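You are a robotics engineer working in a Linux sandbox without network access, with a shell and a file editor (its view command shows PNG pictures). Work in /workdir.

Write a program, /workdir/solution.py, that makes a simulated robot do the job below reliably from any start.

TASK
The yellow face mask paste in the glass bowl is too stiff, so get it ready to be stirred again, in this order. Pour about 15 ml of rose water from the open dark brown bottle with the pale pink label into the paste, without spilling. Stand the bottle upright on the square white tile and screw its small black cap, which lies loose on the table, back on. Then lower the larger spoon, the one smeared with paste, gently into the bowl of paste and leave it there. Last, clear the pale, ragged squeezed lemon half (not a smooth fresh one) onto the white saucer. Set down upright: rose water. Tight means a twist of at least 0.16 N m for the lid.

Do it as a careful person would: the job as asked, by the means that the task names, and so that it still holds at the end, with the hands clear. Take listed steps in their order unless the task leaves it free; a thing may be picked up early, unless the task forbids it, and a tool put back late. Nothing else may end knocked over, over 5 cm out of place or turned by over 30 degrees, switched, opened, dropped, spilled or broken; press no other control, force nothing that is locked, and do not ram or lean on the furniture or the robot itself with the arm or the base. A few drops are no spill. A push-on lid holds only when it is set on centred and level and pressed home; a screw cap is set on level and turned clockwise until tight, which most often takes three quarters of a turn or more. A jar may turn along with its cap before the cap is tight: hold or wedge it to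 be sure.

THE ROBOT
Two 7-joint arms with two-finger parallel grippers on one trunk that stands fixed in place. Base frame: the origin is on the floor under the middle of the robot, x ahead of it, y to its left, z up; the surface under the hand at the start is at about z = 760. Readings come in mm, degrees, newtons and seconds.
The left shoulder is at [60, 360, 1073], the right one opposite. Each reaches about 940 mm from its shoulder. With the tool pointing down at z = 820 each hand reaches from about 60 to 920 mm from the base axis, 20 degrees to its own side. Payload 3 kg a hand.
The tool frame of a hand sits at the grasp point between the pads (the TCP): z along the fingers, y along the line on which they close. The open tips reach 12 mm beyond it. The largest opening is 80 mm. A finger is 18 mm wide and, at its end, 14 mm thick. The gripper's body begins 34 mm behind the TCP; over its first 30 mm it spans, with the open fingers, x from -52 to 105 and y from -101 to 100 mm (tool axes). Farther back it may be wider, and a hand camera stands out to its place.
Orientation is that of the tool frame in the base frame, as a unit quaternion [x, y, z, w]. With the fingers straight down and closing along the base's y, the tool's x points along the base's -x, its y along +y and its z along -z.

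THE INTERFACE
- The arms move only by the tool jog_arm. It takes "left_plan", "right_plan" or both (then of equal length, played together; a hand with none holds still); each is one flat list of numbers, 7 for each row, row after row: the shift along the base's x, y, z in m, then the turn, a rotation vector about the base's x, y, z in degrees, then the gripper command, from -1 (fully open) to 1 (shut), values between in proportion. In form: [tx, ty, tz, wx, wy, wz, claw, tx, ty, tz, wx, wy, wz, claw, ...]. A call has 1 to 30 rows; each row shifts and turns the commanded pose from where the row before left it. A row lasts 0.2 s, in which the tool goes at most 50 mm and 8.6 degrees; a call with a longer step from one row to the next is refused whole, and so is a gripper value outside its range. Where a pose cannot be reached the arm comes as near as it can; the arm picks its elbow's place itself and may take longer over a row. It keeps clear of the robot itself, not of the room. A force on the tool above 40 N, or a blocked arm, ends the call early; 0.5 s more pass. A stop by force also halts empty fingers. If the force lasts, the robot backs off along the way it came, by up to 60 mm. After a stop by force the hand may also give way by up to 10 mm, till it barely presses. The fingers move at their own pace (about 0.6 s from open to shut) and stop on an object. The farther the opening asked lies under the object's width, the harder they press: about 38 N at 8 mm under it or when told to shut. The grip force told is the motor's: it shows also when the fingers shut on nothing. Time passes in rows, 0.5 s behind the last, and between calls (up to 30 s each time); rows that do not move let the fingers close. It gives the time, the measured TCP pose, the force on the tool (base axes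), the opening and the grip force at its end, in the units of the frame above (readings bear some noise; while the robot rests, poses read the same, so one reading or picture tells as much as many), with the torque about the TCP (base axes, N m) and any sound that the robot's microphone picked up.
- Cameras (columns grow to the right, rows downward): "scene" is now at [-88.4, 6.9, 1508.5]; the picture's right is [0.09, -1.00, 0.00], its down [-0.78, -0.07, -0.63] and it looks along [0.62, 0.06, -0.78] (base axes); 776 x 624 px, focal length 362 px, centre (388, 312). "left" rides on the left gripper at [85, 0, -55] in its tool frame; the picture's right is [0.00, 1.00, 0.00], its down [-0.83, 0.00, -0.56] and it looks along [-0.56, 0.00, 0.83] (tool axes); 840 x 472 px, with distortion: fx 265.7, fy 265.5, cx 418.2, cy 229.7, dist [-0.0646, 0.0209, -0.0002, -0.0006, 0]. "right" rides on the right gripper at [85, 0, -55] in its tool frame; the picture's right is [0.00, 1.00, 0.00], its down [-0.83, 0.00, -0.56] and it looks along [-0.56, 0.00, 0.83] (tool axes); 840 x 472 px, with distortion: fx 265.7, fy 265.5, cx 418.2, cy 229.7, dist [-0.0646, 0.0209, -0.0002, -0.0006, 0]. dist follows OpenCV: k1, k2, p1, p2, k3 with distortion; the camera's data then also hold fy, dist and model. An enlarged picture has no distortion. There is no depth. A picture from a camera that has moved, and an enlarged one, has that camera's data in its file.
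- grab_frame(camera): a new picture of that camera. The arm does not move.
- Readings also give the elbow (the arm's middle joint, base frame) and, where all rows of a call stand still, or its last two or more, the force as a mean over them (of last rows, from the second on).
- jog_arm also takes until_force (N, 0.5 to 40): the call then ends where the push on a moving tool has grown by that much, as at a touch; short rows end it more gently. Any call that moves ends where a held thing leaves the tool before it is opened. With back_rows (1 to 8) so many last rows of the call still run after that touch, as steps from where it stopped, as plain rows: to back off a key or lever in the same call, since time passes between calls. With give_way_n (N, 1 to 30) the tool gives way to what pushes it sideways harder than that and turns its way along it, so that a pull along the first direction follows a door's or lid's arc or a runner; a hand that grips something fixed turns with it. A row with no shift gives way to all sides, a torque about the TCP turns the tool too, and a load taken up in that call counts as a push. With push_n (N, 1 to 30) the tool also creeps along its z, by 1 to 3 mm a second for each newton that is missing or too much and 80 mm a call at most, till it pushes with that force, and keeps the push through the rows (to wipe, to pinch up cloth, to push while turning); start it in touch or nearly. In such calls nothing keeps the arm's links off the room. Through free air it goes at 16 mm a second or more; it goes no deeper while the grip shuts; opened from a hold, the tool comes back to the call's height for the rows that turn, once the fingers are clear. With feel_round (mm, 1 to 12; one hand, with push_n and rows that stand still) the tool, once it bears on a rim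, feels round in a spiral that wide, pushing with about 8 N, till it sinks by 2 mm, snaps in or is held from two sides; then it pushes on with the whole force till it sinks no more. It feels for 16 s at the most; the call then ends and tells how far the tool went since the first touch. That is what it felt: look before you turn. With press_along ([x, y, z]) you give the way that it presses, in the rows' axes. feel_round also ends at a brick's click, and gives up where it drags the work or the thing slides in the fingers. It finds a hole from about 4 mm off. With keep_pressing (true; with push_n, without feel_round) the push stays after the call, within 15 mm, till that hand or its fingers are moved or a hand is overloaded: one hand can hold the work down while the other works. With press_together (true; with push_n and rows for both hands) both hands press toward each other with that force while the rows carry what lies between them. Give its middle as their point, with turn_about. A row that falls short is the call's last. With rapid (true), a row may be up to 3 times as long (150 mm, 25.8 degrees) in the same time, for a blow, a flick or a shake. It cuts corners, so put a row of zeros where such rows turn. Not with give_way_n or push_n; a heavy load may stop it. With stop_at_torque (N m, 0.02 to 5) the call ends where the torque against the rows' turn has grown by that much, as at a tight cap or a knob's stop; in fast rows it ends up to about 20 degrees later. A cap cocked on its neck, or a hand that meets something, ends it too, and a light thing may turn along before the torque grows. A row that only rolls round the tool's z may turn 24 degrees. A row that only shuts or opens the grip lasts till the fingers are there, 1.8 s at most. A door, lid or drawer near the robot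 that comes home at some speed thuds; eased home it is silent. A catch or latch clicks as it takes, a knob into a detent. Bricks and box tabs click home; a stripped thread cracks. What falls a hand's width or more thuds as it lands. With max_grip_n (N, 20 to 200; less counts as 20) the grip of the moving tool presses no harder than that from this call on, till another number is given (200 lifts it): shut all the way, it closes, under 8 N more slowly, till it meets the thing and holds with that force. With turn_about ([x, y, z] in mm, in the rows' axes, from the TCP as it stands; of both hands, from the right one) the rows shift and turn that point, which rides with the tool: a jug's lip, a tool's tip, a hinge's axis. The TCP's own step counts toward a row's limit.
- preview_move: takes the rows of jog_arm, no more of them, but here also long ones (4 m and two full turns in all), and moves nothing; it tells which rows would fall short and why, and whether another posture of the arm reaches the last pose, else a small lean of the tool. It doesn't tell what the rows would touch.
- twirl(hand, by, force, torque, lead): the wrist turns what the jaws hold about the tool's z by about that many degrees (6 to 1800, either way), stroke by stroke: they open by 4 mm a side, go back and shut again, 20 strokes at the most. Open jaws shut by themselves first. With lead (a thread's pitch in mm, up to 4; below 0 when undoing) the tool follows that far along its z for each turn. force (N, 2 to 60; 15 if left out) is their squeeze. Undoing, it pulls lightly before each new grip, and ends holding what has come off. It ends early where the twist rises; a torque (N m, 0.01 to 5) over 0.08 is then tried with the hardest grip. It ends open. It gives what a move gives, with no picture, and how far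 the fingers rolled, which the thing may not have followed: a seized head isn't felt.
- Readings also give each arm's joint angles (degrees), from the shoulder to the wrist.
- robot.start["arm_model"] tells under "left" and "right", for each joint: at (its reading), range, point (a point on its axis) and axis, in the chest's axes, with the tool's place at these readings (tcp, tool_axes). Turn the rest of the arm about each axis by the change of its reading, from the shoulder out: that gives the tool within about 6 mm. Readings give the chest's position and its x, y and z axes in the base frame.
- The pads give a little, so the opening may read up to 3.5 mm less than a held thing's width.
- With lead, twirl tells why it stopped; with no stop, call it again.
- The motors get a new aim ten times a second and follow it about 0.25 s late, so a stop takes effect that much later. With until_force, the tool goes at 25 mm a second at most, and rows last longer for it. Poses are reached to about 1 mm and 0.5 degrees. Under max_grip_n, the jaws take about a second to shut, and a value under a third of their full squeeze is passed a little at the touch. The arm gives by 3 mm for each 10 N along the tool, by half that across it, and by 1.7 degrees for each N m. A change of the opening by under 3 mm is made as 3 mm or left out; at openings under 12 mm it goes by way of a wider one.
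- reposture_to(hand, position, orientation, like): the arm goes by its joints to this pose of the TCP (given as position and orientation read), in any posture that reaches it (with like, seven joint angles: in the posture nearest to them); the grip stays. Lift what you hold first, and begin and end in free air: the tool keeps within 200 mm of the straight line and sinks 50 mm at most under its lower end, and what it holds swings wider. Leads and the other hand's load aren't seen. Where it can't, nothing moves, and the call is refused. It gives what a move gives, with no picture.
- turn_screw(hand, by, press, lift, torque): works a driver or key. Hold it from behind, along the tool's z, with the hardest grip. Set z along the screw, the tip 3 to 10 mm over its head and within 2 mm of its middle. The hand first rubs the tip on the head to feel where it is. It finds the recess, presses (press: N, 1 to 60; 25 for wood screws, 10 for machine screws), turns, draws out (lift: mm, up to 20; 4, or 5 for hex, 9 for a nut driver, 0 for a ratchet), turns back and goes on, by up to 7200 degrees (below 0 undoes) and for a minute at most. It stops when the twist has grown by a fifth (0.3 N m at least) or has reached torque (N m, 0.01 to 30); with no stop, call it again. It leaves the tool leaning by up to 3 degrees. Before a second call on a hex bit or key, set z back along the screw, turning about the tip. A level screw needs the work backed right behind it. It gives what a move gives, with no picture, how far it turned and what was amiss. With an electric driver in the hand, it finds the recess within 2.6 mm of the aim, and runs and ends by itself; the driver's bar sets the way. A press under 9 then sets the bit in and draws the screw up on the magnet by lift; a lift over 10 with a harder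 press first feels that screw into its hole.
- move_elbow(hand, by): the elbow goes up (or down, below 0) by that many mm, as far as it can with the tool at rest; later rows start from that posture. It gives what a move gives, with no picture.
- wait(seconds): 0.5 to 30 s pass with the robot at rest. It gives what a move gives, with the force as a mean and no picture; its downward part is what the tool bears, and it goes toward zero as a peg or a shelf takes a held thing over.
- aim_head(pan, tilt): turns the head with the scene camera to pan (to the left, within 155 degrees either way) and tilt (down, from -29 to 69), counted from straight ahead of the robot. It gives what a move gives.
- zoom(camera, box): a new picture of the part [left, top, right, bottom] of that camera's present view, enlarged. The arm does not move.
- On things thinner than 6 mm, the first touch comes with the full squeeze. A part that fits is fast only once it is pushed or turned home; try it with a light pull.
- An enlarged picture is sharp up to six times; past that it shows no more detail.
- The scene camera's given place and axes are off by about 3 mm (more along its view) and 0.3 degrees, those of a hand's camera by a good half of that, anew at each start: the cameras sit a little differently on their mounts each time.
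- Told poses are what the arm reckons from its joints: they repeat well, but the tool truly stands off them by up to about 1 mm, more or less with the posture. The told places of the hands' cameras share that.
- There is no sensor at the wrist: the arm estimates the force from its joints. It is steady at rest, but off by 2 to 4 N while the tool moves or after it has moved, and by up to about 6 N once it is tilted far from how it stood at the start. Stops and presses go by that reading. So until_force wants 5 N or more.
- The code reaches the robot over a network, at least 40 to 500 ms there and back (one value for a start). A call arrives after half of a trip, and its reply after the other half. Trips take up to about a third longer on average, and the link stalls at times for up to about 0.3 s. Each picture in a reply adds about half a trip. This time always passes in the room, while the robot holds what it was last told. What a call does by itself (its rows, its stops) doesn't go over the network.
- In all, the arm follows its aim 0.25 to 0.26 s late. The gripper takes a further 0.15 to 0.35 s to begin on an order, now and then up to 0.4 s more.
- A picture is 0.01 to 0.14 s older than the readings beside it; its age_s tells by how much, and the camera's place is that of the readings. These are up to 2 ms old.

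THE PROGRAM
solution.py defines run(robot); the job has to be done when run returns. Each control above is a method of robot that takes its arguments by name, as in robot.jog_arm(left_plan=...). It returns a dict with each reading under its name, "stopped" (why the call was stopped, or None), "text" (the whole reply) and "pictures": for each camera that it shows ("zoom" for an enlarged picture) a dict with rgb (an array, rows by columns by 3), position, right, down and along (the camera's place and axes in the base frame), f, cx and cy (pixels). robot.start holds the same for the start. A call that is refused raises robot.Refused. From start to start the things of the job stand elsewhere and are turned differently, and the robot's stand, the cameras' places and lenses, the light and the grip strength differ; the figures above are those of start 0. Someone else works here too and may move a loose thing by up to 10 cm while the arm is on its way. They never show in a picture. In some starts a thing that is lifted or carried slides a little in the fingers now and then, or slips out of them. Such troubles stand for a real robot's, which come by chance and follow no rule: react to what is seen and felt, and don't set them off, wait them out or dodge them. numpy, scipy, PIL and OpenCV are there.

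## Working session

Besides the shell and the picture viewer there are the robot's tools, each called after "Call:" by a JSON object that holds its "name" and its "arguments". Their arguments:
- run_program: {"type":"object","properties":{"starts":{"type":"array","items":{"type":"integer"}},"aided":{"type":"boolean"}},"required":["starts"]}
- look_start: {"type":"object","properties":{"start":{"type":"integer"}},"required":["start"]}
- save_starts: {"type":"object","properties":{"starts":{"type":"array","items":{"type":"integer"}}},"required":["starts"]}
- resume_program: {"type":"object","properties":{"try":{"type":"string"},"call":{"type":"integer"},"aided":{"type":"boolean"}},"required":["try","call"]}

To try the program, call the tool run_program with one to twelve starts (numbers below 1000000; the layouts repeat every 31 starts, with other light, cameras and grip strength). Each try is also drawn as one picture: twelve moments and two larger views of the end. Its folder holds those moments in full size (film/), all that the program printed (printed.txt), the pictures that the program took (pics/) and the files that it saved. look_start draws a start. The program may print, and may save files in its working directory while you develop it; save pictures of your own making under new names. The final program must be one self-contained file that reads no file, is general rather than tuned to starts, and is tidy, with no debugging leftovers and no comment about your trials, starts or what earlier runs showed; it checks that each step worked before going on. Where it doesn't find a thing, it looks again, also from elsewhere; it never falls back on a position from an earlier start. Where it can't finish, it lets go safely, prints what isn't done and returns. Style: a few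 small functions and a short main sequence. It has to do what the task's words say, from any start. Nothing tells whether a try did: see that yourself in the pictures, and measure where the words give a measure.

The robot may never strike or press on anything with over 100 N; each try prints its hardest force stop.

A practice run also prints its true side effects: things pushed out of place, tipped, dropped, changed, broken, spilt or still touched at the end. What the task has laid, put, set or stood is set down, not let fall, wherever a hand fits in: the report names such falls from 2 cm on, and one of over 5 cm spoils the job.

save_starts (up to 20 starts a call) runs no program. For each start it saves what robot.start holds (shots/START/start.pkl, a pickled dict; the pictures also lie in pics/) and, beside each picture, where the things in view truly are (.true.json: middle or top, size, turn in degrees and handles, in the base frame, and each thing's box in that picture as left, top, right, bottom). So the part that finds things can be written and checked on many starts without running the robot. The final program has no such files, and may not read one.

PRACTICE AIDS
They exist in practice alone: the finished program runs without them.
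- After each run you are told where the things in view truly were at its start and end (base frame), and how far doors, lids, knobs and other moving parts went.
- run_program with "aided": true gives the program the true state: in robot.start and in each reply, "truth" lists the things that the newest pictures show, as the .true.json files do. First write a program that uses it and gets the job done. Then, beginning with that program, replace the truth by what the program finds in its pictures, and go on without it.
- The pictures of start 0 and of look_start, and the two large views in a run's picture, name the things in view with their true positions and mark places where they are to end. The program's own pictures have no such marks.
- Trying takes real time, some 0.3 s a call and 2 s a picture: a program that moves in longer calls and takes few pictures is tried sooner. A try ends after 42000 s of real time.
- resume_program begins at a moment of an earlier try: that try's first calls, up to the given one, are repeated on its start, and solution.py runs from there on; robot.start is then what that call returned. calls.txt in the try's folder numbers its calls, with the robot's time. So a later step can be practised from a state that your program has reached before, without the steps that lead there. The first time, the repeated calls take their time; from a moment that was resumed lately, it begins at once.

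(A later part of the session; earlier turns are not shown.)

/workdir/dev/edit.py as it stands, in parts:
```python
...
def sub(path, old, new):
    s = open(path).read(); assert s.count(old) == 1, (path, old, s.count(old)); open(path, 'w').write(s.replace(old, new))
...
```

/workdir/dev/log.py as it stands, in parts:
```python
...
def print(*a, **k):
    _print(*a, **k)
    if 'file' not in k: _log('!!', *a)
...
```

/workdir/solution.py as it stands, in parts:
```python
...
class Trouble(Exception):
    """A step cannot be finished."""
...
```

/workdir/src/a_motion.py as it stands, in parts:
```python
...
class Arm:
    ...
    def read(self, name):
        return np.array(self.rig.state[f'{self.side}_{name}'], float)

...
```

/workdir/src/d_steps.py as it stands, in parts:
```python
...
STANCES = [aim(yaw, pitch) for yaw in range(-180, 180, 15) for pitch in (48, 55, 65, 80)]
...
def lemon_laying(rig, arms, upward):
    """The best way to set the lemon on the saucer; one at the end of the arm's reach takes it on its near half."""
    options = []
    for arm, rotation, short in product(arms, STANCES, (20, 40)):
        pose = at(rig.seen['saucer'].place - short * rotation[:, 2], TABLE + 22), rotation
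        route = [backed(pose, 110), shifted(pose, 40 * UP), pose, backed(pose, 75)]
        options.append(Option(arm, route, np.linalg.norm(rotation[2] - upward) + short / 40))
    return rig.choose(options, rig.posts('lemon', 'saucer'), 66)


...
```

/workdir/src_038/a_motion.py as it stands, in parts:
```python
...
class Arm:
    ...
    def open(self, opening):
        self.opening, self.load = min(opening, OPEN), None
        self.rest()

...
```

```bash
cd /workdir && grep -n "saucer" src/b_vision.py && python - <<'E'
exec(open('dev/edit.py').read())
sub(D, "product(arms, STANCES, (20, 40))", "product(arms, STANCES, (20, 40, 50))")
E
./build.sh && python dev/unused.py; ERR=22,-8,0 timeout 500 python dev/s5.py 28,4 | cut -c1-400; ERR=0,0,0 timeout 500 python dev/s5.py 28,4 | cut -c1-400
```

```text
149:def saucer_cue(view):
191:    'saucer': Kind(75, 20, 18, 74 * CIRCLE, 0, saucer_cue, 3, 0.6),
1321 solution.py
longest line 140 over 140: 0 longest function 25
[]
28 reach.plan:r0.59 tilt:r0.64 yaw-30/c0.1 tilt:r0.92 yaw-30/c0.0 REPOSTURE right reach.plan:r0.97 reach.plan:l0.78 Slay:r0.95 REPOSTURE right lemon_laying:l0.18 lemon_laying:l0.03 
4 reach.plan:r0.59 tilt:r0.64 yaw-30/c0.1 tilt:r0.70 yaw-30/c0.0 REPOSTURE right reach.plan:r0.97 reach.plan:l0.81 Slay:l0.94 REPOSTURE left lemon_laying:l0.60 lemon_laying:l0.38 
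28 reach.plan:r0.92 tilt:r0.92 yaw-20/c0.0 tilt:r0.92 yaw-20/c0.0 REPOSTURE right reach.plan:r0.97 reach.plan:l0.81 Slay:r0.95 REPOSTURE right lemon_laying:l0.34 lemon_laying:l0.62 
4 reach.plan:r0.69 tilt:r0.88 yaw-10/c0.0 tilt:r0.73 yaw-10/c0.0 REPOSTURE right reach.plan:r0.97 reach.plan:l0.81 cap_bottle:l0.96 Slay:l0.94 REPOSTURE left lemon_laying:l0.67 lemon_laying:l0.48 
```

Call:
{"name": "run_program", "arguments": {"starts": [1025,1049]}}

```text
start 1025: the program ran to its end; ended at 465 s after 296 calls; force stops 0; side effects: none; picture: runs/043_start1025/film.png
truly, at the start (base frame, mm): rose water bottle middle [569.0, -248.0, 811.0], turned 38.0 degrees; glass mixing bowl middle [816.0, -71.0, 784.0], turned 4.0 degrees; white test tile middle [512.0, -106.0, 763.0], turned 52.0 degrees; dessert spoon middle [371.0, 127.0, 767.0], turned -82.0 degrees; squeezed lemon half middle [568.0, 25.0, 775.0]; saucer middle [776.0, 176.0, 770.0], turned -129.0 degrees; lid middle [390.0, -90.0, 770.0], turned 90.0 degrees; fresh lemon half middle [735.0, -455.0, 774.0]; empty glass bowl middle [575.0, 375.0, 784.0], turned 90.0 degrees; dial middle [415.0, 385.0, 808.0], turned to 0.0 degrees (shut 0.0, open 355.0); teaspoon middle [435.0, -535.0, 767.0], turned 98.0 degrees; kitchen timer middle [415.0, 385.0, 777.0], turned 70.0 degrees; lid middle [565.0, 500.0, 842.0], turned 90.0 degrees
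truly, at the end (base frame, mm): rose water bottle middle [513.0, -105.0, 818.0], turned 3.0 degrees; glass mixing bowl middle [816.0, -71.0, 784.0], turned 4.0 degrees; white test tile middle [512.0, -106.0, 763.0], turned 52.0 degrees; dessert spoon middle [779.0, -103.0, 803.0], turned 40.0 degrees; squeezed lemon half middle [778.0, 177.0, 779.0]; saucer middle [777.0, 176.0, 770.0], turned -129.0 degrees; lid middle [305.0, -555.0, 841.0], turned 110.0 degrees; dial middle [415.0, 385.0, 808.0], turned to 0.0 degrees (shut 0.0, open 355.0); lid middle [565.0, 500.0, 842.0], turned 90.0 degrees; kitchen timer middle [415.0, 385.0, 777.0], turned 70.0 degrees; cornflour tub middle [305.0, -555.0, 801.0], turned 110.0 degrees; teaspoon middle [435.0, -535.0, 767.0], turned 98.0 degrees; kitchen scale middle [365.0, 535.0, 769.0], turned 90.0 degrees; lid middle [310.0, -675.0, 852.0], turned 125.0 degrees; small glass jar middle [565.0, 500.0, 803.0], turned 90.0 degrees; kitchen scale tare button middle [451.0, 590.0, 779.0], slid to -0.0 (shut 0.0, open 2.0)
truly, parts that move: dial turns from 0 (shut) to 355 (open) degrees: 0 at the start, 0 to 0 on the way, 0 at the end; kitchen scale tare button slides from 0 (shut) to 2 (open) mm: -0 at the start, -0 to -0 on the way, -0 at the end
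Done.

start 1049: the program ran to its end; ended at 527 s after 276 calls; force stops 0; side effects: none; picture: runs/043_start1049/film.png
truly, at the start (base frame, mm): rose water bottle middle [638.0, -123.0, 811.0], turned -58.0 degrees; glass mixing bowl middle [852.0, 36.0, 784.0], turned -81.0 degrees; white test tile middle [540.0, -251.0, 763.0], turned 130.0 degrees; dessert spoon middle [470.0, 289.0, 767.0], turned -75.0 degrees; squeezed lemon half middle [668.0, 125.0, 775.0]; saucer middle [923.0, 356.0, 770.0], turned -59.0 degrees; lid middle [405.0, -455.0, 841.0], turned 110.0 degrees; teaspoon middle [535.0, -435.0, 767.0], turned 98.0 degrees; dial middle [515.0, 485.0, 808.0], turned to 0.0 degrees (shut 0.0, open 355.0); empty glass bowl middle [675.0, 475.0, 784.0], turned 90.0 degrees; cornflour tub middle [405.0, -455.0, 801.0], turned 110.0 degrees; kitchen timer middle [515.0, 485.0, 777.0], turned 70.0 degrees; lid middle [525.0, -585.0, 829.0], turned 130.0 degrees; fresh lemon half middle [835.0, -355.0, 774.0]; lid middle [665.0, 600.0, 842.0], turned 90.0 degrees; lemon juicer middle [660.0, -550.0, 797.0], turned 120.0 degrees
truly, at the end (base frame, mm): rose water bottle middle [540.0, -254.0, 818.0], turned -55.0 degrees; glass mixing bowl middle [852.0, 36.0, 784.0], turned -81.0 degrees; white test tile middle [540.0, -251.0, 763.0], turned 130.0 degrees; dessert spoon middle [806.0, 21.0, 802.0], turned 19.0 degrees; squeezed lemon half middle [909.0, 353.0, 779.0]; saucer middle [921.0, 357.0, 770.0], turned -59.0 degrees; lid middle [405.0, -455.0, 841.0], turned 110.0 degrees; lid middle [410.0, -575.0, 852.0], turned 125.0 degrees; cornflour tub middle [405.0, -455.0, 801.0], turned 110.0 degrees; dial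 middle [515.0, 485.0, 808.0], turned to 0.0 degrees (shut 0.0, open 355.0); lid middle [540.0, -254.0, 863.0], turned 149.0 degrees; lid middle [525.0, -585.0, 829.0], turned 130.0 degrees; honey jar middle [410.0, -575.0, 808.0], turned 125.0 degrees; kitchen timer middle [515.0, 485.0, 777.0], turned 70.0 degrees; teaspoon middle [535.0, -435.0, 767.0], turned 98.0 degrees; turmeric jar middle [525.0, -585.0, 796.0], turned 130.0 degrees
truly, parts that move: dial turns from 0 (shut) to 355 (open) degrees: 0 at the start, 0 to 0 on the way, 0 at the end; kitchen scale tare button slides from 0 (shut) to 2 (open) mm: -0 at the start, -0 to -0 on the way, -0 at the end
Done.
```

View /workdir/runs/043_start1025/film.png

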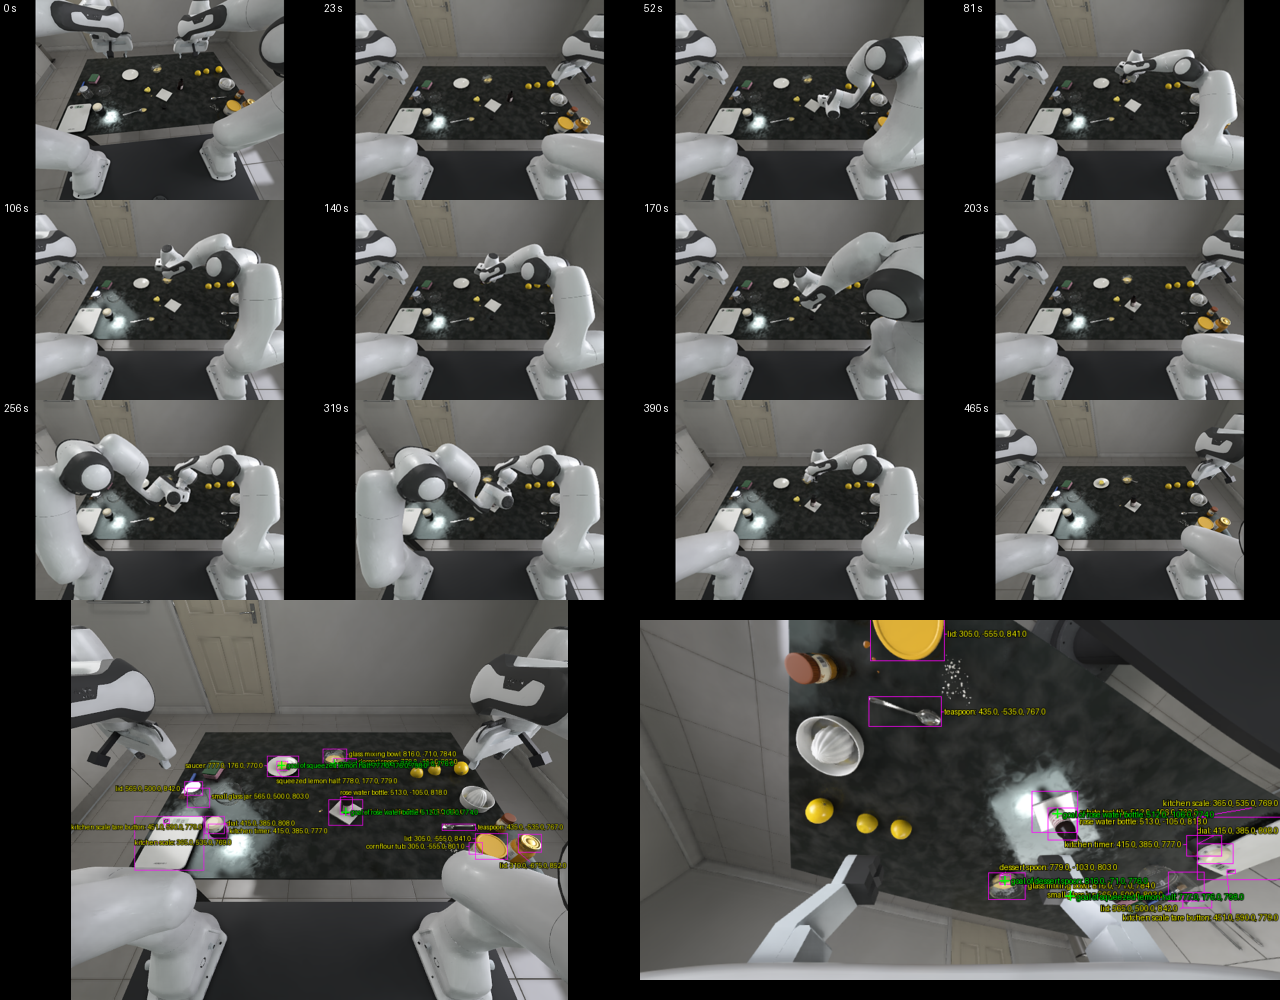

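View /workdir/runs/043_start1049/film.png

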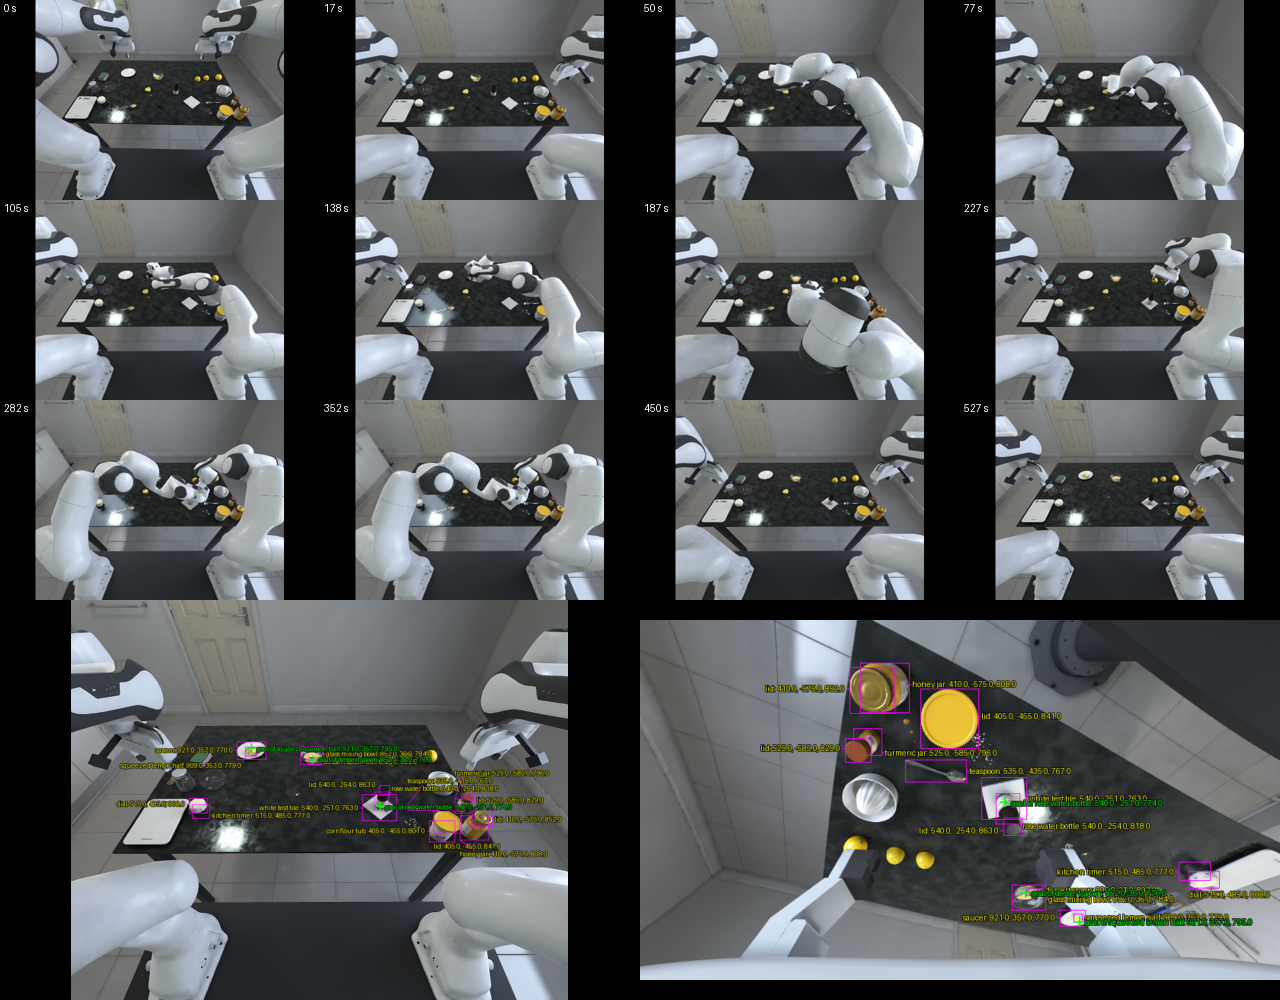

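```bash
cd /workdir && cat dev/u9.py && timeout 550 python dev/u9.py 043; timeout 400 python dev/u9.py 040
```

```text
exec(open('dev/u2.py').read().split("if __name__=='__main__':\n  D")[0])
cv2.setNumThreads(1)
dr=lambda d:56.9+d/2.6
for run in sorted(sum((glob.glob('runs/%s*'%a) for a in sys.argv[1:]),[])):
    R_=list(rings(run)); f0=R_[1][1]['f']; D=[]; T=[]
    for i,(f,p,g,pos,R) in enumerate(R_):
        if abs(p['f']/f0-1)>0.02: continue
        n=R_[i+1] if i+1<len(R_) else None
        isd=n and n[1]['f']>1.7*f0 and np.linalg.norm(n[3]-pos)<1
        if not isd and not (867<g[2]<873): continue
        c,s=fit(p,g,np.outer((11.5,13.55),CIRCLE),10,0.15,1.25,rim_cue)
        if not isd: T.append(liquid_depth(reframed(p,c,np.eye(3)))); continue
        if g[2]<873: R0=R; D=[]
        ax=R@R0.T; lean=np.degrees(ax[:,2]@unit(R[:,2]*(1,1,0)))
        D.append((liquid_depth(reframed(n[1],c,ax)),liquid_depth(reframed(n[1],c,np.eye(3))),lean))
    D=np.array(D); d=D[1:,0]+D[0,0]-D[1,0]; goal=d[0]+12.885; bias=0; o=['%.1f'%d[0]]
    for k in range(1,len(d)):
        lack=goal-d[k-1]; a=dr(d[k-1]+(0.7 if lack>8 else 1)*lack)+bias; sur=a-bias-dr(d[k]); 
        o.append('(m%.1f) %.1f[w%.1f l%.1f]'%(2.6*(a-56.9)-d[0],d[k]-d[0],D[k+1,1]-D[1,1],D[k+1,2])); bias=min(bias+0.6*sur,k/2)
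    print(run[14:],*o,'| tile %.1f'%(np.median(T)-d[0]),'ml %.1f'%(1.164*(np.median(T)-d[0])),flush=True)
1025 55.2 (m9.0) 10.1[w8.9 l-0.3] (m12.2) 11.3[w11.4 l-0.0] (m13.2) 12.0[w11.3 l-0.2] | tile 11.4 ml 13.3
1049 58.1 (m9.0) 9.6[w10.3 l0.1] (m12.5) 12.3[w13.6 l0.3] | tile 13.3 ml 15.5
1022 54.7 (m9.0) 8.1[w9.0 l0.2] (m13.4) 12.9[w14.9 l0.5] | tile 13.0 ml 15.1
1023 60.1 (m9.0) 10.7[w10.3 l-0.4] (m11.9) 14.0[w14.6 l-0.1] | tile 13.3 ml 15.5
1024 56.3 (m9.0) 11.1[w11.2 l0.1] (m11.6) 12.6[w13.6 l0.2] | tile 12.4 ml 14.4
1025 67.9 | tile -0.8 ml -0.9
1026 53.3 (m9.0) 8.5[w11.2 l0.7] (m13.2) 13.6[w14.7 l0.3] | tile 13.6 ml 15.8
1027 49.2 (m9.0) 8.8[w8.7 l0.1] (m13.0) 13.8[w13.9 l0.2] | tile 14.5 ml 16.9
1028 48.8 (m9.0) 8.6[w8.7 l0.2] (m13.1) 12.9[w13.2 l0.3] | tile 13.6 ml 15.8
1029 48.0 (m9.0) 10.1[w9.5 l-0.2] (m12.2) 12.1[w13.1 l0.3] | tile 12.1 ml 14.1
1030 49.3 (m9.0) 9.0[w10.8 l0.5] (m12.9) 15.0[w18.3 l0.9] | tile 15.0 ml 17.5
1032 54.6 (m9.0) 9.7[w12.0 l0.6] (m12.5) 16.0[w16.1 l0.0] | tile 16.0 ml 18.6
1034 54.6 (m9.0) 9.2[w9.4 l0.1] (m12.8) 12.5[w12.6 l0.1] | tile 12.7 ml 14.8Traceback (most recent call last):
  File "/workdir/dev/u9.py", line 5, in <module>
    R_=list(rings(run)); f0=R_[1][1]['f']; D=[]; T=[]
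                            ~~^^^
IndexError: list index out of range
```

```bash
cd /workdir && cp -r src src_043 && cat build.sh && cat > dev/x_retry.py <<'E'


_stroke, _count = stroke, []


def stroke(rig, start, angle):
    _count.append(1)
    if len(_count) in (1, 5):
        raise Trouble('test interruption')
    twist = _stroke(rig, start, angle)
    print('twist %.2f' % twist)
    return twist
E
./build.sh dev/x_retry.py && tail -15 solution.py
```

```text
#!/bin/bash
cd /workdir; cat src/a_motion.py src/b_vision.py src/c_rig.py src/d_steps.py "$@" > solution.py; python -m py_compile solution.py && wc -l solution.py
1333 solution.py
        del remaining[0]
    clear_hands(rig)
    print('Not done: ' + '; '.join(step.name for step in remaining) if remaining else 'Done.')


_stroke, _count = stroke, []


def stroke(rig, start, angle):
    _count.append(1)
    if len(_count) in (1, 5):
        raise Trouble('test interruption')
    twist = _stroke(rig, start, angle)
    print('twist %.2f' % twist)
    return twist
```

Call:
{"name": "run_program", "arguments": {"starts": [1025]}}

```text
start 1025: the program ran to its end; ended at 594 s after 384 calls; force stops 0; side effects: none; picture: runs/044_start1025/film.png
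truly, at the start (base frame, mm): rose water bottle middle [569.0, -248.0, 811.0], turned 38.0 degrees; glass mixing bowl middle [816.0, -71.0, 784.0], turned 4.0 degrees; white test tile middle [512.0, -106.0, 763.0], turned 52.0 degrees; dessert spoon middle [371.0, 127.0, 767.0], turned -82.0 degrees; squeezed lemon half middle [568.0, 25.0, 775.0]; saucer middle [776.0, 176.0, 770.0], turned -129.0 degrees; lid middle [390.0, -90.0, 770.0], turned 90.0 degrees; fresh lemon half middle [735.0, -455.0, 774.0]; empty glass bowl middle [575.0, 375.0, 784.0], turned 90.0 degrees; dial middle [415.0, 385.0, 808.0], turned to 0.0 degrees (shut 0.0, open 355.0); teaspoon middle [435.0, -535.0, 767.0], turned 98.0 degrees; kitchen timer middle [415.0, 385.0, 777.0], turned 70.0 degrees; lid middle [565.0, 500.0, 842.0], turned 90.0 degrees
truly, at the end (base frame, mm): rose water bottle middle [507.0, -104.0, 818.0], turned 13.0 degrees; glass mixing bowl middle [816.0, -71.0, 784.0], turned 4.0 degrees; white test tile middle [512.0, -106.0, 763.0], turned 52.0 degrees; dessert spoon middle [767.0, -69.0, 803.0], turned 1.0 degrees; squeezed lemon half middle [778.0, 172.0, 779.0]; saucer middle [776.0, 176.0, 770.0], turned -129.0 degrees; lid middle [305.0, -555.0, 841.0], turned 110.0 degrees; dial middle [415.0, 385.0, 808.0], turned to 0.0 degrees (shut 0.0, open 355.0); lid middle [565.0, 500.0, 842.0], turned 90.0 degrees; kitchen timer middle [415.0, 385.0, 777.0], turned 70.0 degrees; cornflour tub middle [305.0, -555.0, 801.0], turned 110.0 degrees; kitchen scale middle [365.0, 535.0, 769.0], turned 90.0 degrees; teaspoon middle [435.0, -535.0, 767.0], turned 98.0 degrees; lid middle [310.0, -675.0, 852.0], turned 125.0 degrees; small glass jar middle [565.0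, 500.0, 803.0], turned 90.0 degrees; kitchen scale tare button middle [451.0, 590.0, 779.0], slid to -0.0 (shut 0.0, open 2.0)
truly, parts that move: dial turns from 0 (shut) to 355 (open) degrees: 0 at the start, 0 to 0 on the way, 0 at the end; kitchen scale tare button slides from 0 (shut) to 2 (open) mm: -0 at the start, -0 to -0 on the way, -0 at the end
Trying to screw the cap on: test interruption
twist -0.00
twist 0.05
twist 0.04
Trying to screw the cap on: test interruption
twist 0.08
twist -0.01
twist 0.06
twist 0.12
twist 0.26
twist 0.41
Done.
```

```bash
cd /workdir && ./build.sh && tail -4 solution.py && md5sum solution.py
```

```text
1321 solution.py
    while remaining and attempt(rig, remaining[0]):
        del remaining[0]
    clear_hands(rig)
    print('Not done: ' + '; '.join(step.name for step in remaining) if remaining else 'Done.')
eb1b521c7768d5a3e6ebbdd9c84949a5  solution.py
```

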